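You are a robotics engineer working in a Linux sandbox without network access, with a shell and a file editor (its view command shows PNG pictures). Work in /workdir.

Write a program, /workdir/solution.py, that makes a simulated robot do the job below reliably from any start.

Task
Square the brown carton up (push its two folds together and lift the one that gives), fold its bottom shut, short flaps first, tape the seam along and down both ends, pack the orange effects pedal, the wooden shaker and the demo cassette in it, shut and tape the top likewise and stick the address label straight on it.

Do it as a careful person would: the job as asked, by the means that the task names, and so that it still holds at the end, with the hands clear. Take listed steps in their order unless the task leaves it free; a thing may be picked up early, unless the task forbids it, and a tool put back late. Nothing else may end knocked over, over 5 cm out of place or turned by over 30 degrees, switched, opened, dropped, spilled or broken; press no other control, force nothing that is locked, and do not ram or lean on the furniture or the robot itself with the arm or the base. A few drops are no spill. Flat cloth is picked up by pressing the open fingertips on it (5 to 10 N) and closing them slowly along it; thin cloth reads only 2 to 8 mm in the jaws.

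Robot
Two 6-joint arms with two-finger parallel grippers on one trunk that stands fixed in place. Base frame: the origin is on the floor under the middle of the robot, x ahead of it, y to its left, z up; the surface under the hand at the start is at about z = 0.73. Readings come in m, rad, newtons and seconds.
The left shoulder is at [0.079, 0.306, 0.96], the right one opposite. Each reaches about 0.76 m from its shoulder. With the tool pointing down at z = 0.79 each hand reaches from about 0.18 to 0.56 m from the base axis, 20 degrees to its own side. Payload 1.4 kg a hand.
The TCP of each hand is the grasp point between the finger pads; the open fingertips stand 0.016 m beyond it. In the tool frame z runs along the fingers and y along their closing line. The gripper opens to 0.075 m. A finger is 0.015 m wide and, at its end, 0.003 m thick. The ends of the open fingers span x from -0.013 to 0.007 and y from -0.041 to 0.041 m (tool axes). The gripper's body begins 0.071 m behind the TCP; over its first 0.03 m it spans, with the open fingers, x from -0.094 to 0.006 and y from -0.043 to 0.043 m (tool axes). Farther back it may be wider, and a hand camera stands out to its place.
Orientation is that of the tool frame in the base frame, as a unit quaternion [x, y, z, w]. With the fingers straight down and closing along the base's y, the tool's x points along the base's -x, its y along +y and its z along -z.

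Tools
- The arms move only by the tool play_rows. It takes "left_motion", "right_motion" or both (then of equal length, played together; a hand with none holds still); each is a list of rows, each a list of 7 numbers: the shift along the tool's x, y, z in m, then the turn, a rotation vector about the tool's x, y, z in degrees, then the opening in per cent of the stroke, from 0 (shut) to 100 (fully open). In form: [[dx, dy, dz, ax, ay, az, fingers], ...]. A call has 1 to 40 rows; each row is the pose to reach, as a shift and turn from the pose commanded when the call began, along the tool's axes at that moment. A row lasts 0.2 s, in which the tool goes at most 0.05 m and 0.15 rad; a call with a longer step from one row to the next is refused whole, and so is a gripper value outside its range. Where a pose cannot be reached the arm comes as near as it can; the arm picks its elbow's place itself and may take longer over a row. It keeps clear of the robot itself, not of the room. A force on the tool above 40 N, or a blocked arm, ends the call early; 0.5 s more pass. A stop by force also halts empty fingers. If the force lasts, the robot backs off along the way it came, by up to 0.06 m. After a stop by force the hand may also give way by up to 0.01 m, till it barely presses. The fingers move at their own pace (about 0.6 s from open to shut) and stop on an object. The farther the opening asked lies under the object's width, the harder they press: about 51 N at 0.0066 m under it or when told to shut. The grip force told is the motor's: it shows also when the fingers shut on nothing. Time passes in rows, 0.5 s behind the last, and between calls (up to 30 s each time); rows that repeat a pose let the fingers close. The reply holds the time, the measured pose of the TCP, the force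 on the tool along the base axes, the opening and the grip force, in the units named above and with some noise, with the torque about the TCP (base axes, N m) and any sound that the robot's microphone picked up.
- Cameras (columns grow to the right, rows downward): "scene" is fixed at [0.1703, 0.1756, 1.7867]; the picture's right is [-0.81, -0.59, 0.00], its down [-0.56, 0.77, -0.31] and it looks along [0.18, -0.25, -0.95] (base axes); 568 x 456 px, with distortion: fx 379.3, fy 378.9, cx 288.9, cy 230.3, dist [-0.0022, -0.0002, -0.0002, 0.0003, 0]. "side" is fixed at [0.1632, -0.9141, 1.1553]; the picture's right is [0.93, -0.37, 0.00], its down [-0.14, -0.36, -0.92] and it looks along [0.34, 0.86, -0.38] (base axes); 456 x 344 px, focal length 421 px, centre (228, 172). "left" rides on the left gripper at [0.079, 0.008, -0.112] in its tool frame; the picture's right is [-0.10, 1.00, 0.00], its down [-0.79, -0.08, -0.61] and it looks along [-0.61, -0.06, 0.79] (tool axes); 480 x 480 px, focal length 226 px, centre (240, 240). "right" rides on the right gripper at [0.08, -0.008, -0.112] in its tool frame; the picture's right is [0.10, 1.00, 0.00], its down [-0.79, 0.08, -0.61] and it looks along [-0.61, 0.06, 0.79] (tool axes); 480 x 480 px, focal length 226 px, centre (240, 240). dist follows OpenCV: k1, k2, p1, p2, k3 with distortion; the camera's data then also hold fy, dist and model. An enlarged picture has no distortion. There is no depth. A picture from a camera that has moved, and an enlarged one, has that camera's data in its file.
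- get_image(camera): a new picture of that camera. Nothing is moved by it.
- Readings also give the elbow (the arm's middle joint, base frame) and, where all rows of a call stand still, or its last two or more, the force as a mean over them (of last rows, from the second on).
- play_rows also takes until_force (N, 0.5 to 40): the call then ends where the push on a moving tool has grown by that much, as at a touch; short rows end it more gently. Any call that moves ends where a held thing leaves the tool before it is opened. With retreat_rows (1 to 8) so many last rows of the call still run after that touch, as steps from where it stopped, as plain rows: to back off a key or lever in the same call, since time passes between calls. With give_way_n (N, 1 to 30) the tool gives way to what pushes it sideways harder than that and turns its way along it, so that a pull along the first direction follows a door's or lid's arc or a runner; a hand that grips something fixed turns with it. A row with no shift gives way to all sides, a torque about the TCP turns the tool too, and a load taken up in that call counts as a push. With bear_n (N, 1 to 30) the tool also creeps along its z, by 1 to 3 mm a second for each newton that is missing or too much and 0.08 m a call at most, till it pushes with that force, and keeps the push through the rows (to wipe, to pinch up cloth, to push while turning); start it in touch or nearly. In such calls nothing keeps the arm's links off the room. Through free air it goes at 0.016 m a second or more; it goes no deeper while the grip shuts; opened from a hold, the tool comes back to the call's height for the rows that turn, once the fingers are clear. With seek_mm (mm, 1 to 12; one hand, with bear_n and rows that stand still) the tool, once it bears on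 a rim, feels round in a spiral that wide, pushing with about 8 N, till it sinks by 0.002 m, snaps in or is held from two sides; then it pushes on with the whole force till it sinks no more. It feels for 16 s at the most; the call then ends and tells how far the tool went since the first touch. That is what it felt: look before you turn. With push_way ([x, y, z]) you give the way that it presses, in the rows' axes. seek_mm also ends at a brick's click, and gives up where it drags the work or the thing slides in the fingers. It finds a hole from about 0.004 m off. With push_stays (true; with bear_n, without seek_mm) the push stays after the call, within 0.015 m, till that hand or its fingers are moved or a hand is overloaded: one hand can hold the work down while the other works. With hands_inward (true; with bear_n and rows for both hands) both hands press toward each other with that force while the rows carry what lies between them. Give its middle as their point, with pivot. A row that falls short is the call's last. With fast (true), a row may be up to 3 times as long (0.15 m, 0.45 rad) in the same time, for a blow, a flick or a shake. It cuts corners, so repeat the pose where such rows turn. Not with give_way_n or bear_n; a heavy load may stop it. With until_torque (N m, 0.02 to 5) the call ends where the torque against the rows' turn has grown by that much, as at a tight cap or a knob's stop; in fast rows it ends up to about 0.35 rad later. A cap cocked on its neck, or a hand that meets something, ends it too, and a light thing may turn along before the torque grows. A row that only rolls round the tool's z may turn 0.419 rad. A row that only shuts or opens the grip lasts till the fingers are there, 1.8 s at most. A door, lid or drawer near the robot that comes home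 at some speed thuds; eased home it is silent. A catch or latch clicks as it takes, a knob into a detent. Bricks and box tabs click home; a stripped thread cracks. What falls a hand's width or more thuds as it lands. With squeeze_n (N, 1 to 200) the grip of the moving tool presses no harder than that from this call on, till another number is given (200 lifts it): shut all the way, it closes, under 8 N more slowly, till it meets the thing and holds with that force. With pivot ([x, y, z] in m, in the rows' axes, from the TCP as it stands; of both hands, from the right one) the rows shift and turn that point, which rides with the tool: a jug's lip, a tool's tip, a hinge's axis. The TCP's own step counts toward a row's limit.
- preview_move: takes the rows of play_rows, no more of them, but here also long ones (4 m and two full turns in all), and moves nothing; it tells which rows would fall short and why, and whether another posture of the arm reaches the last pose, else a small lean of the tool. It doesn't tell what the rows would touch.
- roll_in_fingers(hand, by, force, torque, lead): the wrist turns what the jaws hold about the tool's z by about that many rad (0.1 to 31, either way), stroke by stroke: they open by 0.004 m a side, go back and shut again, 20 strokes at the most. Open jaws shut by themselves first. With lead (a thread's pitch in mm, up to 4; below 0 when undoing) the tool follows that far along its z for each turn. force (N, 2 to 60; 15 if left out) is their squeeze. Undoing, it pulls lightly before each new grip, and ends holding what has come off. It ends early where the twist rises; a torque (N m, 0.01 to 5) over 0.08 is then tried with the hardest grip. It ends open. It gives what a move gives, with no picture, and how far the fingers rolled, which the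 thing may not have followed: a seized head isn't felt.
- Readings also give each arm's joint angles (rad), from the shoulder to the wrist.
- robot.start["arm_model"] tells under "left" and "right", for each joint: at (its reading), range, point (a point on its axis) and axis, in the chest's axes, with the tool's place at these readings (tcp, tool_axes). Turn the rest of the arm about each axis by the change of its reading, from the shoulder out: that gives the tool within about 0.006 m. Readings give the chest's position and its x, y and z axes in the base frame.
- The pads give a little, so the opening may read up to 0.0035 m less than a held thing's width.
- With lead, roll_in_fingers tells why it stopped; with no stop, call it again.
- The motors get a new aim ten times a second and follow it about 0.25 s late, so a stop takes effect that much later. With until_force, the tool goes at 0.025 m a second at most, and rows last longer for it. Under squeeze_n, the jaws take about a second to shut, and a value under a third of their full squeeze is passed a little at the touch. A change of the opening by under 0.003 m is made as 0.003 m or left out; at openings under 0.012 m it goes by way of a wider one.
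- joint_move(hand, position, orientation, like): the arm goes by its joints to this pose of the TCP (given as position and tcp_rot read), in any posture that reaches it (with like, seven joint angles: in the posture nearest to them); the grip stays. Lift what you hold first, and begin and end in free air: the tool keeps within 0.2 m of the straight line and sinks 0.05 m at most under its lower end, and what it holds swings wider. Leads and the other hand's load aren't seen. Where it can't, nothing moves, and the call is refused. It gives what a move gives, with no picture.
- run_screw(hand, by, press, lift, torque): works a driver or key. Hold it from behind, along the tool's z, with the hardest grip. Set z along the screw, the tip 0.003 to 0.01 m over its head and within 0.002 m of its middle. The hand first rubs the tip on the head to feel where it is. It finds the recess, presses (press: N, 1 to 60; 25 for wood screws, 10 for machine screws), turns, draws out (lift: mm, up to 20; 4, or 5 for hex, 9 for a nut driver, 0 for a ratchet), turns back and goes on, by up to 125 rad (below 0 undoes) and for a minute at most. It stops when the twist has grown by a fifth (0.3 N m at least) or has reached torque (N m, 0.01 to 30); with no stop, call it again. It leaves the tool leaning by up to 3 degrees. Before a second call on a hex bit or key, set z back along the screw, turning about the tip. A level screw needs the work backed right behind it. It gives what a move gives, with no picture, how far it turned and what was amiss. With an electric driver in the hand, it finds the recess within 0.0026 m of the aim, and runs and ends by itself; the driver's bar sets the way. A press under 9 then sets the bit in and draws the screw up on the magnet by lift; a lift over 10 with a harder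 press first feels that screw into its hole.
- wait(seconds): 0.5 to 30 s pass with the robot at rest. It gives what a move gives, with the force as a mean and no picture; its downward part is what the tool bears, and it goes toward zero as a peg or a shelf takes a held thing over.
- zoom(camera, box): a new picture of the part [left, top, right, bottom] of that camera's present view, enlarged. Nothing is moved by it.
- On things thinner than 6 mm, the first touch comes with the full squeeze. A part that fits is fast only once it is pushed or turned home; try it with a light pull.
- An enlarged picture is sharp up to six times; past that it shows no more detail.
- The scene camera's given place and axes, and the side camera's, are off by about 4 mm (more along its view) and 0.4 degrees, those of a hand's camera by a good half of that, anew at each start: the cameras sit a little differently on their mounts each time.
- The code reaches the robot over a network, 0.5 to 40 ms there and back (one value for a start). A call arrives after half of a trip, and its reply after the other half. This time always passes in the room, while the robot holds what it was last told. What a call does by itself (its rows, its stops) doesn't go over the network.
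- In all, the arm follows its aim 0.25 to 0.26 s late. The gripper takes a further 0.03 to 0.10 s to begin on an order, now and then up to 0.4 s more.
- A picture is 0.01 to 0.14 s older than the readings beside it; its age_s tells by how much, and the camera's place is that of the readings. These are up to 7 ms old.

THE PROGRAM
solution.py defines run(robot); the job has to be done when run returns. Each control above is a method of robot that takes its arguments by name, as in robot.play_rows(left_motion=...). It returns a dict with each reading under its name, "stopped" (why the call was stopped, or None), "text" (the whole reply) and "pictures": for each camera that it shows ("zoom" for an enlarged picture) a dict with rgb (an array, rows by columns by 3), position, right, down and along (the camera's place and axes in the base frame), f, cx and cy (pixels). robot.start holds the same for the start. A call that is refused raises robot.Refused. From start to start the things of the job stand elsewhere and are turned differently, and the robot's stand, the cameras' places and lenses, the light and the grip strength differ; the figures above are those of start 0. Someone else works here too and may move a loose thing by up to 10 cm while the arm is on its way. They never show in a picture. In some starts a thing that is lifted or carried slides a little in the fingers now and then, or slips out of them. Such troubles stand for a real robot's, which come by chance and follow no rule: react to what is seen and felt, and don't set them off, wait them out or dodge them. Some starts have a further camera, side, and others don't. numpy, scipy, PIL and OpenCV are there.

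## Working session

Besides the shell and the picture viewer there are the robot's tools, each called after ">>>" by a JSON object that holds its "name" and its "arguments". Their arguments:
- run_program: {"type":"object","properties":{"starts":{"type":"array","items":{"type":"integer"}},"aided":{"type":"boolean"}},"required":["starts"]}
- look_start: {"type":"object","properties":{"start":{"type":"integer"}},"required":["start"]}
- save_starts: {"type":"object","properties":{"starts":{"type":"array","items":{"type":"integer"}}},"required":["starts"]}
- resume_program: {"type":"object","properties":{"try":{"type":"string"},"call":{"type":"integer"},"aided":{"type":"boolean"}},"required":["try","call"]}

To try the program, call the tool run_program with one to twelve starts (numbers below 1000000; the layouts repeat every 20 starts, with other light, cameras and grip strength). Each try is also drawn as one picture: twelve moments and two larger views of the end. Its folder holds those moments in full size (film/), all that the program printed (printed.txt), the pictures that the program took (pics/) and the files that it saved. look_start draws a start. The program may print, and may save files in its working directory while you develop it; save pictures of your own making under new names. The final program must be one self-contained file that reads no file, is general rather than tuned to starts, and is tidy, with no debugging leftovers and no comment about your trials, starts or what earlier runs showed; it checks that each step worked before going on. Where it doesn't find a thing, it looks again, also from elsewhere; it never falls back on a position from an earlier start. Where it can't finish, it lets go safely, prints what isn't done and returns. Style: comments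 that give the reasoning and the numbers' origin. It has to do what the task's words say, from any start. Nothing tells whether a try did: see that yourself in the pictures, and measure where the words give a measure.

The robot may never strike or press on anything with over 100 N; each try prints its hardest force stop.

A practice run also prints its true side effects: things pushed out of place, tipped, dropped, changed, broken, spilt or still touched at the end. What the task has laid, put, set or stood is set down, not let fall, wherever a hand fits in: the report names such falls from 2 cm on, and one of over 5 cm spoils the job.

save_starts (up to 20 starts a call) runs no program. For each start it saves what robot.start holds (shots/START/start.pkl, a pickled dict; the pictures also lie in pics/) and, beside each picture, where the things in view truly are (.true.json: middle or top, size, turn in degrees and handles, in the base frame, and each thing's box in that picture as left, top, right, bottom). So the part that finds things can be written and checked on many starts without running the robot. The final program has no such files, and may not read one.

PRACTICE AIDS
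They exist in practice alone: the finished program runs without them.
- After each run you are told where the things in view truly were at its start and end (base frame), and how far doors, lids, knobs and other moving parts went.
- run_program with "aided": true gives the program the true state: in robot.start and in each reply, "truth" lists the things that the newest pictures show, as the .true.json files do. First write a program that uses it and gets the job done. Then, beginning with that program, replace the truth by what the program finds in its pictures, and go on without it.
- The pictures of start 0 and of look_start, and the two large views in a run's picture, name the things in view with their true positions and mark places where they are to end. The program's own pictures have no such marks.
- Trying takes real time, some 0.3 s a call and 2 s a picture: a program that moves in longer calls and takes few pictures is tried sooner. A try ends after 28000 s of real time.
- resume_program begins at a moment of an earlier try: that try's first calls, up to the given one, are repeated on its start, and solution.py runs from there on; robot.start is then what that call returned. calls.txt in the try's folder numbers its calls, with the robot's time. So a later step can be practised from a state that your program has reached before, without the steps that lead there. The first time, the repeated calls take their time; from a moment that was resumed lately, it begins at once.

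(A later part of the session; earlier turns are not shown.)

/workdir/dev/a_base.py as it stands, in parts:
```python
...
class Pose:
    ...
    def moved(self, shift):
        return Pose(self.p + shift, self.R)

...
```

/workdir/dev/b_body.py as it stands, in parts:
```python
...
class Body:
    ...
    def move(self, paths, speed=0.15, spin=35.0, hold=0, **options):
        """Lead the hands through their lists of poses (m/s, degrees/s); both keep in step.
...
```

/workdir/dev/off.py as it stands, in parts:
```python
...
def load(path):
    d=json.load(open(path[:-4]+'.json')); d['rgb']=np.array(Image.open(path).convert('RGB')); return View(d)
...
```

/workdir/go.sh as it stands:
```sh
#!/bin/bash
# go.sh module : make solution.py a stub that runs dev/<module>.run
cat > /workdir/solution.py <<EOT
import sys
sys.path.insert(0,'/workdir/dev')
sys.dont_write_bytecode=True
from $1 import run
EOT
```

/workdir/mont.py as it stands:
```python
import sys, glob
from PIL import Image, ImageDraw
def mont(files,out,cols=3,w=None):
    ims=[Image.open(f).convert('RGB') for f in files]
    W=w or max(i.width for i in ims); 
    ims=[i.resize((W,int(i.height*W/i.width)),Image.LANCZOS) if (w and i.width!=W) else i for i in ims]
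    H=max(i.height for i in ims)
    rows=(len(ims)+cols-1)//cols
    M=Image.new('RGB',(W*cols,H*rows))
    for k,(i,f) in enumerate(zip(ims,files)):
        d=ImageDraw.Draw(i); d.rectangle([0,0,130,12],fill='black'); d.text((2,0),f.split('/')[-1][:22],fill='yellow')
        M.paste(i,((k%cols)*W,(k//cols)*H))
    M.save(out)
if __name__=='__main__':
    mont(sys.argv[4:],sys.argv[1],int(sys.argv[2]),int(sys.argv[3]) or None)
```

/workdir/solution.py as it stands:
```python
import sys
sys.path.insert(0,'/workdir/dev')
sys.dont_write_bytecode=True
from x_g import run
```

```bash
cd /workdir; cat dev/a_base.py dev/b_body.py
```

```text
import time

import cv2
import numpy as np
from scipy import ndimage, optimize
from scipy.spatial.transform import Rotation

UP = np.array([0.0, 0.0, 1.0])
DEG = np.pi / 180
HANDS = ("left", "right")


class Failed(Exception):
    """A step did not work and could not be put right."""


def vec(*values):
    return np.array(values, float)


def unit(v):
    v = np.asarray(v, float)
    return v / np.linalg.norm(v)


def turn(axis, degrees):
    return Rotation.from_rotvec(unit(axis) * degrees * DEG).as_matrix()


def rotvec(matrix):
    return Rotation.from_matrix(matrix).as_rotvec()


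def heading(degrees):
    return vec(np.cos(degrees * DEG), np.sin(degrees * DEG), 0)


def bearing(v):
    return np.arctan2(v[1], v[0]) / DEG


def wrap(degrees, period=360.0):
    return (degrees + period / 2) % period - period / 2


class Pose:
    """A rigid frame: origin p and axes R (as columns)."""

    def __init__(self, p=(0, 0, 0), R=None):
        self.p = np.array(p, float)
        self.R = np.eye(3) if R is None else np.array(R, float)

    def __mul__(self, other):
        return Pose(self.p + self.R @ other.p, self.R @ other.R)

    def __call__(self, *point):
        """Points given in this frame, in the parent frame."""
        return np.asarray(point[0] if len(point) == 1 else point, float) @ self.R.T + self.p

    def inv(self):
        return Pose(-self.R.T @ self.p, self.R.T)

    def moved(self, shift):
        return Pose(self.p + shift, self.R)

    def turned(self, axis, degrees, about=None):
        about = self.p if about is None else about
        R = turn(axis, degrees)
        return Pose(about + R @ (self.p - about), R @ self.R)

    def toward(self, other, share):
        part = Rotation.from_rotvec(share * rotvec(other.R @ self.R.T)).as_matrix()
        return Pose(self.p + share * (other.p - self.p), part @ self.R)

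    def gap(self, other):
        """Distance (m) and angle (rad) to another pose."""
        return np.linalg.norm(other.p - self.p), np.linalg.norm(rotvec(other.R @ self.R.T))


def aim(along, camera_side):
    """Tool axes with the fingers along `along` and the camera (tool x) toward `camera_side`."""
    z = unit(along)
    x = unit(camera_side - z * np.dot(camera_side, z))
    return np.column_stack([x, np.cross(z, x), z])


class Kinematics:
    """One arm's geometry, read from robot.start["arm_model"], for its six real joints.

    The arm is a yaw joint, three pitch joints in one plane, a wrist yaw and a roll,
    so a pose can be solved in closed form.
    """

    REAL = [0, 1, 3, 4, 5, 6]
    STIFFNESS = vec(80, 80, 80, 10, 10, 10)  # N m/rad: reported joint torque over joint lag

    def __init__(self, model, chest):
        self.zero = np.array(model["at"])[self.REAL]
        self.low, self.high = np.array(model["range"])[self.REAL].T
        self.points = chest(np.array(model["point"])[self.REAL])
        self.axes = np.array([unit(chest.R @ a) for a in np.array(model["axis"])[self.REAL]])
        self.tool = chest * Pose(model["tcp"], Rotation.from_matrix(np.array(model["tool_axes"]).T).as_matrix())
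        self.cross = [np.cross(np.eye(3), a) for a in self.axes]
        base, shoulder, elbow, pitch, yaw, roll = self.points
        self.base = vec(base[0], base[1], shoulder[2])
        self.mirror = np.sign(self.axes[0, 2])
        self.offset = np.linalg.norm(shoulder - self.base)
        self.upper, self.fore = np.linalg.norm(elbow - shoulder), np.linalg.norm(pitch - elbow)
        outward = np.cross(self.axes[1], UP)
        self.crank = np.arctan2((pitch - elbow) @ outward, (pitch - elbow)[2]) - self.zero[1] - self.zero[2]
        wrist = roll + self.axes[5] * ((yaw - roll) @ self.axes[5])
        self.link = np.linalg.norm(wrist - pitch)
        self.wrist = self.tool.inv()(wrist)

    def chain(self, q):
        """The tool's pose, and a point on and the direction of each joint's axis."""
        R, p = np.eye(3), np.zeros(3)
        points, axes = np.empty((6, 3)), np.empty((6, 3))
        for i, angle in enumerate(q - self.zero):
            points[i], axes[i] = R @ self.points[i] + p, R @ self.axes[i]
            K = self.cross[i]
            R = R @ (np.eye(3) + np.sin(angle) * K + (1 - np.cos(angle)) * K @ K)
            p = points[i] - R @ self.points[i]
        return Pose(p, R) * self.tool, points, axes

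    def solve(self, goal):
        """Joint angles for a pose, and how far the nearest joint is from its stop (rad; below 0: out of reach)."""
        w = goal(self.wrist) - self.base
        radius = np.hypot(w[0], w[1])
        out, side = vec(w[0], w[1], 0) / radius, vec(-w[1], w[0], 0) / radius
        x, _, z = goal.R.T
        pitch = np.arctan2(z @ out, z[2]) % (2 * np.pi)
        r, h = radius - self.offset - self.link * np.sin(pitch), w[2] - self.link * np.cos(pitch)
        reach = np.hypot(r, h)
        cosine = (reach ** 2 - self.upper ** 2 - self.fore ** 2) / (2 * self.upper * self.fore)
        bend = np.arccos(np.clip(cosine, -1, 1))
        shoulder = np.arctan2(r, h) - np.arctan2(self.fore * np.sin(bend), self.upper + self.fore * np.cos(bend))
        elbow = bend - self.crank
        normal = out * np.cos(pitch) - UP * np.sin(pitch)
        q = vec(self.mirror * np.arctan2(w[1], w[0]), shoulder, elbow, pitch - shoulder - elbow,
                np.arccos(np.clip(self.mirror * (z @ side), -1, 1)),
                self.mirror * np.arctan2(np.cross(normal, x) @ z, normal @ x))
        # A stretched elbow counts as a stop too: 0.3 rad of bend is 6 mm short of full reach.
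        stretch = bend - 0.3 if cosine < 1 else -0.3 - 5 * (reach - self.upper - self.fore)
        return q, min((q - self.low).min(), (self.high - q).min(), stretch)

    def pushing(self, pose, force, at=None):
        """The command that leaves the soft joints at `pose` while they exert `force` at the point `at`."""
        q = self.solve(pose)[0]
        reached, points, axes = self.chain(q)
        torque = np.cross(axes, (pose.p if at is None else at) - points) @ force
        return self.chain(q + torque / self.STIFFNESS)[0] * reached.inv() * pose
import re
from a_base import *


class View:
    """A picture with its camera: maps between pixels and the base frame."""

    def __init__(self, data):
        self.rgb = np.ascontiguousarray(data["rgb"])
        axes = np.column_stack([data["right"], data["down"], data["along"]])
        self.pose = Pose(data["position"], Rotation.from_matrix(axes).as_matrix())
        self.f = vec(data["f"], data.get("fy", data["f"]))
        self.c = vec(data["cx"], data["cy"])
        self.dist = np.array(data.get("dist", np.zeros(5)), float)

    def pixel(self, points):
        d = self.pose.inv()(points)
        xy = d[..., :2] / np.maximum(d[..., 2:], 1e-3)
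        if self.dist.any():
            k1, k2, p1, p2, k3 = self.dist
            x, y = xy[..., 0], xy[..., 1]
            r2 = np.minimum(x * x + y * y, 1.5)
            radial = 1 + r2 * (k1 + r2 * (k2 + r2 * k3))
            xy = np.stack([x * radial + 2 * p1 * x * y + p2 * (r2 + 2 * x * x),
                           y * radial + p1 * (r2 + 2 * y * y) + 2 * p2 * x * y], -1)
        return xy * self.f + self.c - 0.5

    def ray(self, pixels):
        xy = (np.asarray(pixels, float) + 0.5 - self.c) / self.f
        if self.dist.any():
            xy = cv2.undistortPoints(xy.reshape(-1, 1, 2), np.eye(3), self.dist).reshape(xy.shape)
        return np.concatenate([xy, np.ones_like(xy[..., :1])], -1) @ self.pose.R.T

    def hit(self, pixels, z):
        """Where the pixels' rays meet the level z."""
        d = self.ray(pixels)
        return self.pose.p + d * ((z - self.pose.p[2]) / d[..., 2:])


class Body:
    """The robot's controls in absolute poses. Keeps track of the commanded pose of each hand."""

    def __init__(self, robot):
        self.robot = robot
        self.state = dict(robot.start)
        self.pictures = {name: View(data) for name, data in robot.start["pictures"].items()}
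        chest = Pose(self.state["chest position"], np.array(self.state["chest axes"]).T)
        self.arm = {h: Kinematics(robot.start["arm_model"][h], chest) for h in HANDS}
        self.cmd = {h: self.pose(h) for h in HANDS}
        self.grip = {h: 100.0 for h in HANDS}

    def call(self, name, **arguments):
        reply = getattr(self.robot, name)(**arguments)
        self.state.update(reply)
        return reply

    def pose(self, hand):
        return Pose(self.state[hand + "_position"], Rotation.from_quat(self.state[hand + "_tcp_rot"]).as_matrix())

    def joints(self, hand):
        return np.array(self.state[hand + "_joint angles"])[Kinematics.REAL]

    def force(self, hand):
        return np.array(self.state[hand + "_force"])

    def width(self, hand):
        return self.state[hand + "_grip_width"]

    def picture(self, camera):
        return View(self.call("get_image", camera=camera)["pictures"][camera])

    def zoom(self, camera, box):
        return View(self.call("zoom", camera=camera, box=[float(b) for b in box])["pictures"]["zoom"])

    def wait(self, seconds=0.5):
        self.call("wait", seconds=seconds)

    def jump(self, hand, pose, like=None):
        """Go by the joints. This also sets the commanded pose to a known value."""
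        extra = {} if like is None else {"like": np.insert(like, 2, 0.0).tolist()}
        self.call("joint_move", hand=hand, position=pose.p.tolist(),
                  orientation=Rotation.from_matrix(pose.R).as_quat().tolist(), **extra)
        self.cmd[hand] = pose

    def move(self, paths, speed=0.15, spin=35.0, hold=0, **options):
        """Lead the hands through their lists of poses (m/s, degrees/s); both keep in step.

        A number in a list is a new opening in per cent. Returns why the move was stopped, or None.
        """
        paths = {h: list(p) if isinstance(p, (list, tuple)) else [p] for h, p in paths.items()}
        now = {h: (self.cmd[h], self.grip[h]) for h in paths}
        rows = []
        for k in range(max(len(p) for p in paths.values())):
            goal, count = dict(now), 1
            for h, path in paths.items():
                if k < len(path) and isinstance(path[k], Pose):
                    goal[h] = (path[k], now[h][1])
                    far, angle = now[h][0].gap(path[k])
                    # A row lasts 0.2 s and may go 0.05 m and 0.15 rad.
                    count = max(count, int(np.ceil(max(far / min(0.2 * speed, 0.048),
                                                       angle / min(0.2 * spin * DEG, 0.145)) - 1e-6)))
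                elif k < len(path):
                    goal[h] = (now[h][0], float(path[k]))
            rows += [{h: (now[h][0].toward(goal[h][0], i / count), goal[h][1]) for h in paths}
                     for i in range(1, count + 1)]
            now = goal
        rows += [now] * hold
        for first in range(0, len(rows), 40):
            stopped = self.play(rows[first:first + 40], options)
            if stopped:
                return stopped
        return None

    def play(self, rows, options):
        motions = {}
        for h in rows[0]:
            back = self.cmd[h].inv()
            steps = [(back * row[h][0], row[h][1]) for row in rows]
            motions[h + "_motion"] = [[*s.p.tolist(), *(rotvec(s.R) / DEG).tolist(), g] for s, g in steps]
        reply = self.call("play_rows", **motions, **options)
        stopped = reply["stopped"]
        found = re.search(r"row (\d+)", stopped or "")
        k = min(int(found.group(1)), len(rows)) - 1 if found else len(rows) - 1
        for h in rows[0]:
            start, (end, self.grip[h]) = rows[k - 1][h][0] if k else self.cmd[h], rows[k][h]
            if stopped and "now the measured one" in reply["text"]:
                end = self.pose(h)
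            elif stopped:
                # The command is left on the stopped row's line, as far along as the tool got.
                line = end.p - start.p
                share = (self.pose(h).p - start.p) @ line / max(line @ line, 1e-8)
                end = start.toward(end, float(np.clip(share, -3, 1)))
            self.cmd[h] = end
        return stopped
```

```bash
cd /workdir; cat dev/c_space.py dev/dbg.py dev/gunlib.py dev/x_tape.py dev/x_sq.py
```

```text
from b_body import *

TIP = 0.016


def by_tip(point, along, camera_side):
    """The TCP pose that puts the fingertips' end at `point`."""
    R = aim(along, camera_side)
    return Pose(point - TIP * R[:, 2], R)


def hand_spheres(opening):
    """The gripper as spheres (x, y, z, radius) in the tool frame, for an opening in m."""
    balls = []
    for side in (-1, 1):
        # A finger is a wedge: flat on the camera's side, widening toward -x, thickening outward.
        for back, width, thick in ((0.003, 0.010, 0.003), (0.012, 0.020, 0.005), (0.024, 0.031, 0.007),
                                   (0.038, 0.043, 0.013), (0.052, 0.056, 0.020), (0.066, 0.078, 0.026),
                                   (0.082, 0.102, 0.030)):
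            r = thick / 2
            for x in np.linspace(0.007 - r, 0.007 - width + r, 2 if back < 0.02 else 4):
                balls.append((x, side * (opening / 2 + r), TIP - back, r))
        balls += [(x, side * 0.030, -0.088, 0.014) for x in (-0.007, -0.032, -0.057, -0.082)]
    balls += [(x, 0, -0.088, 0.014) for x in (-0.007, -0.044, -0.082)]
    balls += [(-0.08, 0, -0.11, 0.016)] + [(-0.044, 0, z, 0.031) for z in (-0.115, -0.14, -0.166)]
    balls += [(x, 0, -0.127, 0.010) for x in (0.0, 0.02, 0.04, 0.06)] + [(0.085, 0, -0.126, 0.022)]
    return np.array(balls)


def arm_spheres(arm, q):
    """The links from the elbow to the wrist as spheres in the base frame."""
    pose, points, axes = arm.chain(q)
    elbow, pitch, wrist = points[2], points[3], pose(arm.wrist)
    balls = [(*(elbow + (pitch - elbow) * s), 0.045 - 0.008 * s) for s in np.linspace(0, 1, 7)]
    balls += [(*(points[1] + (elbow - points[1]) * s), 0.04) for s in (0.25, 0.5, 0.75)]
    # The wrist yaw motor sits beside the hand, on its axis.
    motor = unit(points[4] - wrist)
    balls += [(*(wrist + motor * 0.055), 0.036), (*((wrist + pitch) / 2 + motor * 0.045), 0.034)]
    return np.array(balls)


class Block:
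    """An upright box that stands for a thing the arms must keep off."""

    def __init__(self, name, frame, size):
        self.name, self.frame, self.half = name, frame, np.array(size, float) / 2

    def distance(self, points):
        d = np.abs((points - self.frame.p) @ self.frame.R) - self.half
        return np.linalg.norm(np.maximum(d, 0), axis=-1) + np.minimum(d.max(-1), 0)


def clearance(balls, blocks):
    return min((block.distance(balls[:, :3]) - balls[:, 3]).min() for block in blocks) if blocks else 1.0


def between(balls, others):
    gaps = np.linalg.norm(balls[:, None, :3] - others[None, :, :3], axis=-1) - balls[:, None, 3] - others[None, :, 3]
    return gaps.min()


def placed(balls, pose):
    return np.column_stack([pose(balls[:, :3]), balls[:, 3]])
import pickle, os, json
from b_body import *
from PIL import Image
np.set_printoptions(precision=4,suppress=True,linewidth=200)
_log=None
def log(*a):
    global _log
    if _log is None: _log=open('log.txt','a')
    print(*a,file=_log); _log.flush()
def save(name,rgb): Image.fromarray(np.ascontiguousarray(rgb)).save(name if name.endswith('.png') else name+'.png')
def st(b,h,tag=''):
    P=b.pose(h); e=P.p-b.cmd[h].p
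    log(f"[{b.robot._n} t={b.state['t']:.0f}] {tag} {h}: p",np.round(P.p,4),'lag',np.round(e*1000,1),'rot',np.round(rotvec(P.R@b.cmd[h].R.T)/DEG,1),'F',b.force(h),'w',b.width(h),'q',np.round(b.joints(h),2), b.state.get('stopped') or '')
def look(b,cam,X,s):
    v=b.pictures[cam]; u=v.pixel(X); h=s*v.f[0]/v.pose.inv()(X)[2]
    H,W=v.rgb.shape[:2]
    try: return b.zoom(cam,np.clip([u[0]-h,u[1]-h,u[0]+h,u[1]+h],0,[W,H,W,H]))
    except b.robot.Refused as e: log('zoom refused',e)
def handlook(b,cam,X,s):
    b.pictures[cam]=View(dict(rgb=np.zeros((480,480,3),np.uint8),position=(0,0,0),right=(1,0,0),down=(0,1,0),along=(0,0,1),f=226,cx=240,cy=240))
    sg=1 if cam=='left' else -1
    Rm=Rotation.from_matrix(np.column_stack([[-0.1*sg,1,0],[-0.79,-0.08*sg,-0.61],[-0.61,-0.06*sg,0.79]])).as_matrix()
    b.pictures[cam].pose=b.pose(cam)*Pose([0.08,0.008*sg,-0.112],Rm)
    return look(b,cam,X,s)
def truth(b,word):
    return [t for t in b.state.get('truth') or [] if word in t['name']]
def angles(b,tag=''):
    log(tag,' '.join(f"{t['name'].replace('brown carton ','').replace(' flap','')}={t['now']:.0f}" for t in b.state.get('truth') or [] if 'now' in t))
from c_space import *
import glob as _g
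def things(n):
    T={}
    for f in _g.glob(f'/workdir/shots/{n%20}/pics/*.true.json'):
        for t in json.load(open(f))['things']: T[t['name']]=t
    return T
def blocks_of(n,gun=None):
    T=things(n); B=[]
    for k,t in T.items():
        if 'size' in t and 'centre' in t and 'carton' not in k and 'label' not in k and 'gun' not in k:
            B.append(Block(k,Pose(t['centre'],turn(UP,t['yaw'])),t['size']))
    t=T['address label']; F=Pose(t['centre'],turn(UP,t['yaw']))
    B.append(Block('feeder',Pose(F(0,0.026,-0.038),F.R),(0.12,0.118,0.075))); B.append(Block('label',F,(0.076,0.114,0.004)))
    B.append(Block('plate',Pose((0.015,0,0.89)),(0.23,0.76,0.03)))
    if gun is not None:
        B+= [Block('roll',Pose(gun(0.036,0.009,0),gun.R),(0.108,0.108,0.058)),Block('handle',Pose(gun(-0.088,-0.017,0),gun.R),(0.13,0.024,0.032)),Block('head',Pose(gun(0.125,-0.035,0),gun.R),(0.06,0.06,0.058))]
    return B
def check(b,h,P,B,opening=0,tag=''):
    q,m=b.arm[h].solve(P); s=np.vstack([placed(hand_spheres(opening),P),arm_spheres(b.arm[h],q)])
    c=[(clearance(s,[k]),k.name) for k in B]
    low=(s[8:,2]-s[8:,3]); 
    return f'{tag} {h} margin {m:.2f} q {np.round(q,2)} clear {min(c)[0]*1000:.0f} {min(c)[1]}'
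_call=Body.call
_rec=[]
def _spy(self,name,**a):
    r=_call(self,name,**a)
    if r.get('stopped'): log(f"  !! call {self.robot._n}:",r['stopped'][:110])
    if 'sound' in r.get('text','') or 'microphone' in r.get('text',''): log('  !! heard:',[l for l in r['text'].split('\n') if 'sound' in l or 'microphone' in l])
    return r
Body.call=_spy
def rec(b,h):
    _rec.append((h,b.cmd[h],b.pose(h),b.joints(h),b.force(h),np.array(b.state[h+'_ft_torque']))); pickle.dump(_rec,open('rec.pkl','wb'))
def rate(b,h,P,B,opening=0):
    q,m=b.arm[h].solve(P); s=np.vstack([placed(hand_spheres(opening),P),arm_spheres(b.arm[h],q)])
    return m,clearance(s,B)
def land(b,h,f,z0=0.0,deep=0.012):
    """f(z) -> pose; returns the read height at which the tip rests"""
    z=z0-deep
    for k in range(4):
        b.move({h:f(z)},speed=0.06)
        if b.force(h)[2]>3: break
        z-=0.008
    return z+(b.pose(h)(0,0,TIP)-f(z)(0,0,TIP))[2]
def carton(b,tag='',X=None,cam='scene',s=0.22):
    if X is not None: look(b,cam,X,s)
    T=b.state.get('truth') or []
    c=[t for t in T if t['name']=='brown carton']
    sh=lambda n:''.join(w[0] for w in n.split()[2:])
    log(f'[{b.robot._n}]',tag,' '.join(f"{sh(t['name'])}={t['now']:.0f}" for t in sorted(T,key=lambda t:t['name'].split()[::-1]) if 'now' in t),[(t['centre'],t['yaw'],t['tilt']) for t in c],'F',b.force('left'),b.force('right'))
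def push(b,h,P,F): return b.arm[h].pushing(P,np.asarray(F,float),P(0,0,TIP))
def pick(b,h,points,alongs,B,sides=None,opening=0):
    best=None
    for al in alongs:
        for sd in (sides if sides is not None else [heading(a) for a in range(0,360,15)]):
            r=np.array([rate(b,h,by_tip(p,al,sd),B,opening) for p in points]).min(0)
            s=min(r[0]/0.4,r[1]/0.04)+0.1*r[0]
            if best is None or s>best[0]: best=(s,al,sd,r)
    log('pick',h,np.round(unit(best[1]),2),round(bearing(best[2])),np.round(best[3],3))
    if best[3][0]<0.02: raise Failed('no pose')
    return lambda p: by_tip(p,best[1],best[2])
from dbg import *
ROLLER=vec(0.1415,-0.05,0)
def grip(gx,gam,flip=True,deep=0.0):
    z=vec(np.sin(gam*DEG),0,-np.cos(gam*DEG))
    return Pose(vec(gx,-0.017,0)+z*deep,aim(z,vec(1 if flip else -1,0,0)))
def gun(roller,t,psi):
    x=-(UP*np.cos(psi*DEG)+t*np.sin(psi*DEG)); z=np.cross(UP,t); R=np.column_stack([x,np.cross(z,x),z])
    return Pose(roller-R@ROLLER,R)
def jpath(b,h,P,n=6):
    q0=b.arm[h].solve(b.cmd[h])[0]; q1=b.arm[h].solve(P)[0]
    return [b.arm[h].chain(q0+(q1-q0)*s)[0] for s in np.linspace(0,1,n+1)[1:-1]]+[P]
from gunlib import *
def run(robot):
    b=Body(robot); h='right'
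    C=Pose([0.375,-0.185,0.73],turn(UP,-90)); u,v,_=C.R.T
    G0=Pose([0.424,-0.571,0.759],turn(UP,10)); B=blocks_of(9)
    g=grip(-0.055,25,deep=0.006)
    P=G0*g
    for a in range(0,40,2):
        Q=P.turned(UP,a)
        if b.arm[h].solve(Q)[1]>0.04: break
    log('turn',a,rate(b,h,Q,B,0.075),rate(b,h,Q.moved(0.15*UP),B))
    t=heading(118); S=C(0.2,0.09,0.012+0.012)
    at=lambda s,z,psi: gun(S+t*s+UP*z,t,psi)*g
    for k in [(0,0.08,20),(0,0,20),(0.1,0,20),(0.1,0.05,20),(0.1,0.05,-50)]: log(k,np.round(rate(b,h,at(*k),B),3))
    L=lambda z: by_tip(C(-0.07,0.0,z),u*0.6-UP,-v)
    log(rate(b,'left',L(0.01),B))
    if not hasattr(robot,'joint_move'): return
    b.jump(h,Q.moved(0.1*UP)); b.move({h:[Q,0]},speed=0.08,hold=5); st(b,h,'grasp'); b.picture(h)
    b.move({h:Q.moved(0.17*UP)},speed=0.08,hold=2); st(b,h,'lift')
    b.jump('left',L(0.08)); b.move({'left':[0,L(0.02)]}); zl=land(b,'left',L,0.008); b.move({'left':push(b,'left',L(zl),-12*UP)})
    b.move({h:jpath(b,h,at(0,0.10,20))},hold=3); st(b,h,'above')
    def see(tag,s=0.05,cams=('side',)):
        X=(b.pose(h)*g.inv())(ROLLER)
        for c in cams: look(b,c,X,0.11)
        log(b.robot._n,tag,'roller',np.round(X,4),'F',b.force(h),'T',b.state[h+'_ft_torque'],'w',b.width(h),[(t['centre'],t['yaw'],t['tilt']) for t in truth(b,'gun')])
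    see('above')
    for z in (0.03,0.01,0.0,-0.01):
        b.move({h:at(0,z,20)},speed=0.05,hold=3); see(f'down {z}')
    for s in (0.03,0.06,0.09,0.12):
        b.move({h:at(s,-0.01,20)},speed=0.04,hold=3); see(f'roll {s}')
    b.move({h:at(0.14,0.05,20)},speed=0.04,hold=3); see('lift',cams=('side','scene'))
    for psi in (0,-20,-40,-55):
        b.move({h:at(0.17,0.04,psi)},speed=0.04,hold=3); see(f'tilt {psi}')
    b.move({h:at(0.19,0.1,-55)},speed=0.04,hold=3); see(f'away',cams=('side','scene'))
    log([t for t in b.state['truth'] if 'tape' in t['name']])
if __name__=='__main__':
    from off import Fake
    import dbg; dbg.log=log=print; run(Fake(9))
from dbg import *
def run(robot):
    b=Body(robot)
    C=Pose([0.375,-0.185,0.73],turn(UP,-90)); u,v,_=C.R.T
    B=blocks_of(9,Pose([0.424,-0.571,0.759],turn(UP,10)))
    V=-0.04
    def L(x,z): return by_tip(C(x,V,z),u*1.0-UP+v*0.35,-v)
    def R(x,z,k=0): return by_tip(C(x,V,z),-u*(1.0-0.3*k)-UP+v*(0.6+0.05*k),-v)
    arc=lambda a,dz=0:R(0.105+0.15*np.cos(a*DEG),dz+0.15*np.sin(a*DEG),min(a/60,1))
    log(np.round([rate(b,'left',L(-0.12,0.0),B),rate(b,'right',R(0.275,0.0),B),rate(b,'right',R(0.275,0.08),B)]+[rate(b,'right',arc(a),B) for a in (30,60,90,120)],3).tolist())
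    if not hasattr(robot,'joint_move'): return
    b.jump('left',L(-0.122,0.08)); b.jump('right',R(0.275,0.08))
    b.move({'left':[0,L(-0.122,0.02)],'right':[6/0.75,R(0.275,0.025)]},hold=4)
    zl=land(b,'left',lambda z:L(-0.122,z),0.003); zr=land(b,'right',lambda z:R(0.275,z),0.004); log(zl,zr,b.width('right'))
    go=lambda F,P,dn,a=0: b.move({'left':push(b,'left',L(-0.108,zl),1.0*F*u-UP*(2+0.1*F)),'right':push(b,'right',P,-F*(u*np.cos(a*DEG*0.42)+UP*np.sin(a*DEG*0.42))-UP*dn)},speed=0.04,spin=15,hold=2)
    go(5,R(0.258,zr),2); go(10,R(0.258,zr),1)
    carton(b,'F10',C(0.25,V,0.0),'side',0.05); handlook(b,'right',C(0.255,V,0.005),0.025); handlook(b,'left',C(-0.105,V,0.005),0.025)
    for F in (10,13,16,19,22):
        go(F,R(0.258,zr+0.008),-0.5)
        carton(b,f'lift {F}',C(0.07,0,0.05),'side')
        a=[t['now'] for t in truth(b,'t wall')][0]; log('   ',a,b.pose('right').p,b.pose('left').p)
        if a>4: break
    else: return
    M=C(0.03,0,0.08)
    for a,F in ((10,9),(20,6),(30,4),(45,2.5),(60,2),(75,1.5),(90,1)):
        go(F,arc(a,zr-0.003),0,a); carton(b,f'arc {a}',M,'side')
    for a in (90,105,120):
        go(1,arc(a,zr-0.003),0,a); carton(b,f'arc {a}',M,'side')
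        b.move({'right':b.cmd['right'].moved(0.05*u+0.03*UP)},speed=0.04); carton(b,f'free',M,'side'); b.wait(5); carton(b,f'free',M,'side')
if __name__=='__main__':
    from off import Fake
    import dbg; dbg.log=log=print; run(Fake(9))
```

View /workdir/start0/pics/000_scene.png

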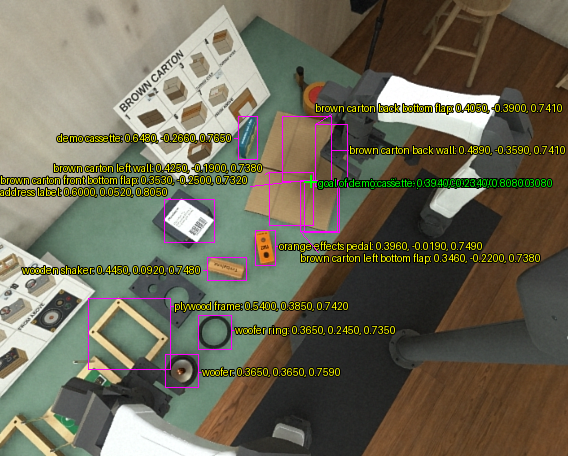

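```bash
cd /workdir; ls v | head -50; ls runs; cat dev/x_g.py; cat dev/off.py; python3 -c "
import json,glob
T={}
for f in glob.glob('shots/9/pics/*.true.json'):
    for t in json.load(open(f))['things']: T[t['name']]=t
for k,t in T.items(): print(json.dumps({a:b for a,b in t.items() if a!='box'})[:330])
"
```

```text
a.png
scenes0.png
scenes1.png
002_start4
003_start4
004_start0
004_start4
004_start7
005_start4
006_start4
007_start4
008_start4
009_start9
010_start9
011_start9
012_start17
013_start9
014_start9
015_start9
016_start9
017_start9
018_start9
019_start9
020_start9
021_start9
022_start9
023_start4
024_start9
025_start9
026_start9
027_start9
from gunlib import *
def run(robot):
    b=Body(robot); h='right'
    G0=Pose([0.424,-0.571,0.759],turn(UP,10)); B=blocks_of(9)
    for gx,gam,deep in ((-0.04,25,0.008),(-0.04,5,0.008),(-0.055,25,0.006)):
        g=grip(gx,gam,deep=deep); P=G0*g
        for a in range(0,40,2):
            Q=P.turned(UP,a)
            if b.arm[h].solve(Q)[1]>0.04: break
        log('turn',a,gx,gam,deep)
        b.jump(h,Q.moved(0.1*UP)); b.move({h:[Q,0]},speed=0.08,hold=5); st(b,h,'grasp')
        for z in (0.02,0.04,0.07,0.1,0.14,0.17,0.17,0.1,0.05,0.01,0.0):
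            if b.move({h:Q.moved(z*UP)},speed=0.08,hold=2): break
            look(b,'scene',G0(0,0,z),0.15)
            log(z,'z',b.pose(h).p[2],'F',b.force(h),'T',b.state[h+'_ft_torque'],'w',b.width(h),b.state[h+'_gripper_force'],[(t['centre'],t['yaw'],t['tilt']) for t in truth(b,'gun')])
        b.move({h:[100,100,100,100,Q.moved(0.1*UP)]})
        look(b,'scene',G0.p,0.15); t=truth(b,'gun')[0]; G0=Pose(t['centre'],turn(UP,t['yaw']))
import sys; sys.path.insert(0,'/workdir/dev')
from dbg import *
import glob
def load(path):
    d=json.load(open(path[:-4]+'.json')); d['rgb']=np.array(Image.open(path).convert('RGB')); return View(d)
def ortho(v,F,xr,yr,res=0.0005,grid=0.01):
    xs=np.arange(xr[0],xr[1],res); ys=np.arange(yr[1],yr[0],-res)
    X,Y=np.meshgrid(xs,ys); P=F(np.stack([X,Y,0*X],-1)); u=v.pixel(P).astype(np.float32)
    im=cv2.remap(v.rgb,u[...,0],u[...,1],cv2.INTER_CUBIC)
    if grid:
        o=im.copy()
        for x in np.arange(np.ceil(xr[0]/grid),xr[1]/grid):
            c=int(round((x*grid-xr[0])/res)); cv2.line(o,(c,0),(c,len(ys)),(255,255,0) if x%5==0 else (255,255,255),1)
            if x%5==0: cv2.putText(im,f'{x*grid*1000:.0f}',(c+2,12),0,0.4,(255,255,0));cv2.putText(o,f'{x*grid*1000:.0f}',(c+2,12),0,0.4,(255,255,0))
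        for y in np.arange(np.ceil(yr[0]/grid),yr[1]/grid):
            c=int(round((yr[1]-y*grid)/res)); cv2.line(o,(0,c),(len(xs),c),(255,255,0) if y%5==0 else (255,255,255),1)
            if y%5==0: cv2.putText(im,f'{y*grid*1000:.0f}',(2,c-2),0,0.4,(255,255,0));cv2.putText(o,f'{y*grid*1000:.0f}',(2,c-2),0,0.4,(255,255,0))
        im=cv2.addWeighted(im,0.8,o,0.2,0)
    return im
class Fake:
    def __init__(s,n): s.start=pickle.load(open(f'/workdir/shots/{n}/start.pkl','rb'))
def things(n):
    T={}
    for f in glob.glob(f'/workdir/shots/{n}/pics/*.true.json'):
        for t in json.load(open(f))['things']: T[t['name']]=t
    return T
{"name": "brown carton", "centre": [0.375, -0.185, 0.732], "size": [0.21, 0.101, 0.004], "yaw": -90.0, "tilt": 0, "foot_top_z": [0.73, 0.733]}
{"name": "orange effects pedal", "centre": [0.564, -0.095, 0.749], "size": [0.04, 0.092, 0.039], "yaw": -102.0, "tilt": 0, "foot_top_z": [0.73, 0.769]}
{"name": "brown carton inside", "top": [0.33, -0.185, 0.808], "size": [0.198, 0.138], "yaw": -90.0}
{"name": "wooden shaker", "centre": [0.364, 0.108, 0.748], "size": [0.036, 0.1, 0.036], "yaw": -13.0, "tilt": 0, "foot_top_z": [0.73, 0.766]}
{"name": "demo cassette", "centre": [0.565, -0.26, 0.765], "size": [0.109, 0.017, 0.07], "yaw": -88.0, "tilt": 0, "foot_top_z": [0.73, 0.8]}
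{"name": "address label", "centre": [0.5, 0.055, 0.805], "size": [0.076, 0.114, 0.0], "yaw": -90.0, "tilt": 0, "foot_top_z": [0.804, 0.806]}
{"name": "woofer", "centre": [0.315, 0.365, 0.759], "size": [0.08, 0.08, 0.058], "yaw": -90.0, "tilt": 0, "foot_top_z": [0.73, 0.788]}
{"name": "brass thumb nut", "centre": [0.35, 0.463, 0.737], "size": [0.021, 0.021, 0.014], "yaw": -90.0, "tilt": 0, "foot_top_z": [0.73, 0.744]}
{"name": "woofer ring", "centre": [0.315, 0.245, 0.735], "size": [0.088, 0.088, 0.011], "yaw": -90.0, "tilt": 0, "foot_top_z": [0.73, 0.741]}
{"name": "plywood frame", "centre": [0.49, 0.385, 0.742], "size": [0.18, 0.115, 0.024], "yaw": 0.0, "tilt": 0, "foot_top_z": [0.73, 0.754]}
{"name": "brown carton left bottom flap", "centre": [0.29, -0.155, 0.738], "handles": [[0.26, -0.179, 0.739]], "moves": "turns", "axis": [0.0, -1.0, 0.03], "pivot": [0.328, -0.155, 0.738], "now": 0.0, "shut_open": [90.0, 0.0]}
{"name": "brown carton front bottom flap", "centre": [0.286, -0.185, 0.732], "handles": [[0.256, -0.151, 0.732]], "moves": "turns", "axis": [0.0, 1.0, 0.0], "pivot": [0.324, -0.185, 0.732], "now": 0.0, "shut_open": [90.0, 0.0]}
{"name": "brown carton left wall", "centre": [0.375, -0.155, 0.738], "moves": "turns", "axis": [-1.0, 0.0, 0.0], "pivot": [0.375, -0.23, 0.739], "now": 2.0, "shut_open": [90.0, 0.0]}
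{"name": "brown carton back bottom flap", "centre": [0.286, -0.335, 0.741], "handles": [[0.256, -0.369, 0.741]], "moves": "turns", "axis": [0.0, -1.0, 0.0], "pivot": [0.324, -0.335, 0.741], "now": 0.0, "shut_open": [90.0, 0.0]}
{"name": "brown carton back wall", "centre": [0.375, -0.335, 0.741], "moves": "turns", "axis": [-1.0, 0.0, 0.0], "pivot": [0.375, -0.44, 0.739], "now": 178.0, "shut_open": [90.0, 0.0]}
```

```bash
cd /workdir; for d in runs/00[2-8]*; do echo $d $(ls $d/pics | tr '\n' ' '); done
```

```text
runs/002_start4 000_left.json 000_left.png 000_right.json 000_right.png 000_scene.json 000_scene.png 000_side.json 000_side.png 001_zoom.json 001_zoom.png 002_zoom.json 002_zoom.png 003_zoom.json 003_zoom.png 004_zoom.json 004_zoom.png 005_zoom.json 005_zoom.png 006_zoom.json 006_zoom.png 007_zoom.json 007_zoom.png 008_zoom.json 008_zoom.png 009_side.json 009_side.png 010_zoom.json 010_zoom.png
runs/003_start4 000_left.json 000_left.png 000_right.json 000_right.png 000_scene.json 000_scene.png 000_side.json 000_side.png 006_right.json 006_right.png 007_zoom.json 007_zoom.png 010_right.json 010_right.png 012_right.json 012_right.png
runs/004_start0 000_left.json 000_left.png 000_right.json 000_right.png 000_scene.json 000_scene.png 000_side.json 000_side.png 002_scene.json 002_scene.png
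runs/004_start4 000_left.json 000_left.png 000_right.json 000_right.png 000_scene.json 000_scene.png 000_side.json 000_side.png 002_scene.json 002_scene.png
runs/004_start7 000_left.json 000_left.png 000_right.json 000_right.png 000_scene.json 000_scene.png 000_side.json 000_side.png
runs/005_start4 000_left.json 000_left.png 000_right.json 000_right.png 000_scene.json 000_scene.png 000_side.json 000_side.png 001_zoom.json 001_zoom.png 002_zoom.json 002_zoom.png 003_zoom.json 003_zoom.png 005_right.json 005_right.png 007_right.json 007_right.png 010_right.json 010_right.png 011_zoom.json 011_zoom.png 012_zoom.json 012_zoom.png
runs/006_start4 000_left.json 000_left.png 000_right.json 000_right.png 000_scene.json 000_scene.png 000_side.json 000_side.png
runs/007_start4 000_left.json 000_left.png 000_right.json 000_right.png 000_scene.json 000_scene.png 000_side.json 000_side.png
runs/008_start4 000_left.json 000_left.png 000_right.json 000_right.png 000_scene.json 000_scene.png 000_side.json 000_side.png 004_zoom.json 004_zoom.png 007_zoom.json 007_zoom.png 011_zoom.json 011_zoom.png 014_zoom.json 014_zoom.png
```

```bash
cd /workdir; python3 mont.py v/a.png 3 500 runs/002_start4/pics/00[1-8]_zoom.png runs/002_start4/pics/010_zoom.png
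```

```text
(no output)
```

View /workdir/v/a.png

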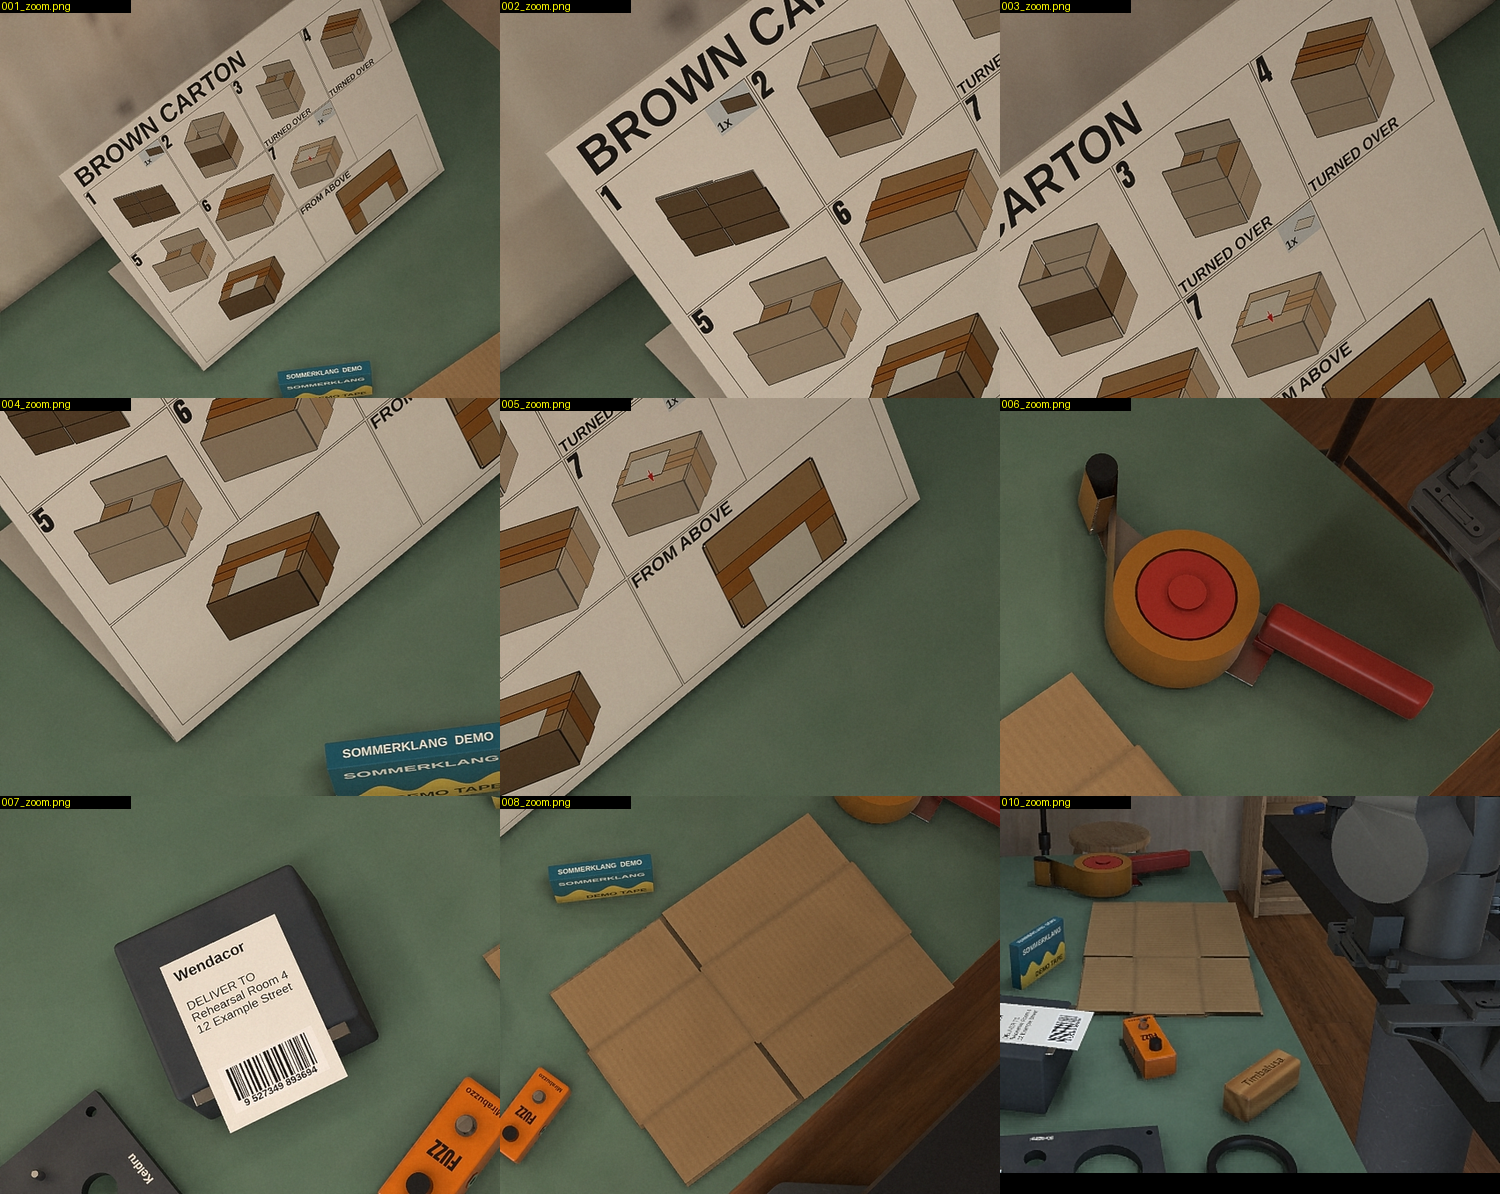

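```bash
cd /workdir; python3 - <<'E'
s=open('dev/x_tape.py').read()
s=s.replace("""    b.move({h:Q.moved(0.17*UP)},speed=0.08,hold=2); st(b,h,'lift')
""","""    for z in (0.02,0.05,0.1,0.14,0.17):
        if b.move({h:Q.moved(z*UP)},speed=0.06,hold=2): return
    st(b,h,'lift')
""")
open('dev/x_tape.py','w').write(s)
E
cd dev; python3 x_tape.py; cd ..; ./go.sh x_tape
```

```text
turn 0 (np.float64(0.04734016016481002), np.float64(0.06293469780161415)) (np.float64(0.04734016016481002), np.float64(0.07517643418963776))
(0, 0.08, 20) [0.806 0.079]
(0, 0, 20) [0.571 0.081]
(0.1, 0, 20) [0.359 0.077]
(0.1, 0.05, 20) [0.518 0.074]
(0.1, 0.05, -50) [0.252 0.061]
(np.float64(0.8430687790801314), np.float64(0.019646802051018687))
```

>>> {"name": "run_program", "arguments": {"starts": [9], "aided": true}}

```text
start 9: the program ran to its end; ended at 58 s after 44 calls; force stops 0; side effects: pk carton left is still touched; pk gun is still touched; picture: runs/028_start9/film.png
truly, at the start (base frame, m): brown carton middle [0.375, -0.185, 0.732], turned -90.0 degrees; orange effects pedal middle [0.564, -0.095, 0.749], turned -102.0 degrees; brown carton inside top [0.33, -0.185, 0.808], turned -90.0 degrees; wooden shaker middle [0.364, 0.108, 0.748], turned -13.0 degrees; demo cassette middle [0.565, -0.26, 0.765], turned -88.0 degrees; address label middle [0.5, 0.055, 0.805], turned -90.0 degrees; woofer middle [0.315, 0.365, 0.759], turned -90.0 degrees; brass thumb nut middle [0.295, 0.463, 0.737], turned -90.0 degrees; brass thumb nut middle [0.35, 0.463, 0.737], turned -90.0 degrees; woofer ring middle [0.315, 0.245, 0.735], turned -90.0 degrees; plywood frame middle [0.49, 0.385, 0.742], turned 0.0 degrees; brown carton left bottom flap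 middle [0.29, -0.155, 0.738], turned to 0.0 degrees (shut 90.0, open 0.0); brown carton front bottom flap middle [0.286, -0.185, 0.732], turned to 0.0 degrees (shut 90.0, open 0.0); brown carton left wall middle [0.375, -0.155, 0.738], turned to 2.0 degrees (shut 90.0, open 0.0); brown carton back bottom flap middle [0.286, -0.335, 0.741], turned to 0.0 degrees (shut 90.0, open 0.0); brown carton back wall middle [0.375, -0.335, 0.741], turned to 178.0 degrees (shut 90.0, open 0.0)
truly, at the end (base frame, m): brown carton middle [0.376, -0.189, 0.732], turned -90.0 degrees; orange effects pedal middle [0.564, -0.095, 0.749], turned -102.0 degrees; brown carton inside top [0.332, -0.189, 0.808], turned -90.0 degrees; wooden shaker middle [0.364, 0.108, 0.748], turned -13.0 degrees; demo cassette middle [0.565, -0.26, 0.765], turned -88.0 degrees; address label middle [0.5, 0.055, 0.805], turned -90.0 degrees; brown carton left wall middle [0.376, -0.159, 0.738], turned to 2.0 degrees (shut 90.0, open 0.0); red tape gun middle [0.45, -0.353, 0.878], turned 115.0 degrees; brown carton left top flap middle [0.461, -0.159, 0.738], turned to 0.0 degrees (shut 90.0, open 0.0); brown carton left bottom flap middle [0.291, -0.158, 0.738], turned to 0.0 degrees (shut 90.0, open 0.0); brown carton front top flap middle [0.465, -0.19, 0.732], turned to 0.0 degrees (shut 90.0, open 0.0); brown carton front bottom flap middle [0.287, -0.189, 0.732], turned to 0.0 degrees (shut 90.0, open 0.0); brown carton back top flap middle [0.464, -0.339, 0.741], turned to 0.5 degrees (shut 90.0, open 0.0); brown carton right top flap middle [0.46, -0.37, 0.734], turned to -0.1 degrees (shut 90.0, open 0.0); brown carton back wall middle [0.375, -0.339, 0.741], turned to 178.0 degrees (shut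 90.0, open 0.0); brown carton right wall middle [0.375, -0.369, 0.734], turned to 2.0 degrees (shut 90.0, open 0.0)
truly, parts that move: brown carton left bottom flap turns from 90 (shut) to 0 (open) degrees: 0 at the start, 0 to 0 on the way, 0 at the end; brown carton front bottom flap turns from 90 (shut) to 0 (open) degrees: 0 at the start, 0 to 0 on the way, 0 at the end; brown carton left wall turns from 90 (shut) to 0 (open) degrees: 2 at the start, 2 to 2 on the way, 2 at the end; brown carton back bottom flap turns from 90 (shut) to 0 (open) degrees: 0 at the start, 0 to 0 on the way, 0 at the end; brown carton back wall turns from 90 (shut) to 0 (open) degrees: 178 at the start, 178 to 178 on the way, 178 at the end; brown carton right wall turns from 90 (shut) to 0 (open) degrees: 2 at the start, 2 to 2 on the way, 2 at the end; brown carton right top flap turns from 90 (shut) to 0 (open) degrees: -0 at the start, -0.1 to -0 on the way, -0.1 at the end; brown carton right bottom flap turns from 90 (shut) to 0 (open) degrees: -0 at the start, -0 to -0 on the way, -0 at the end
```

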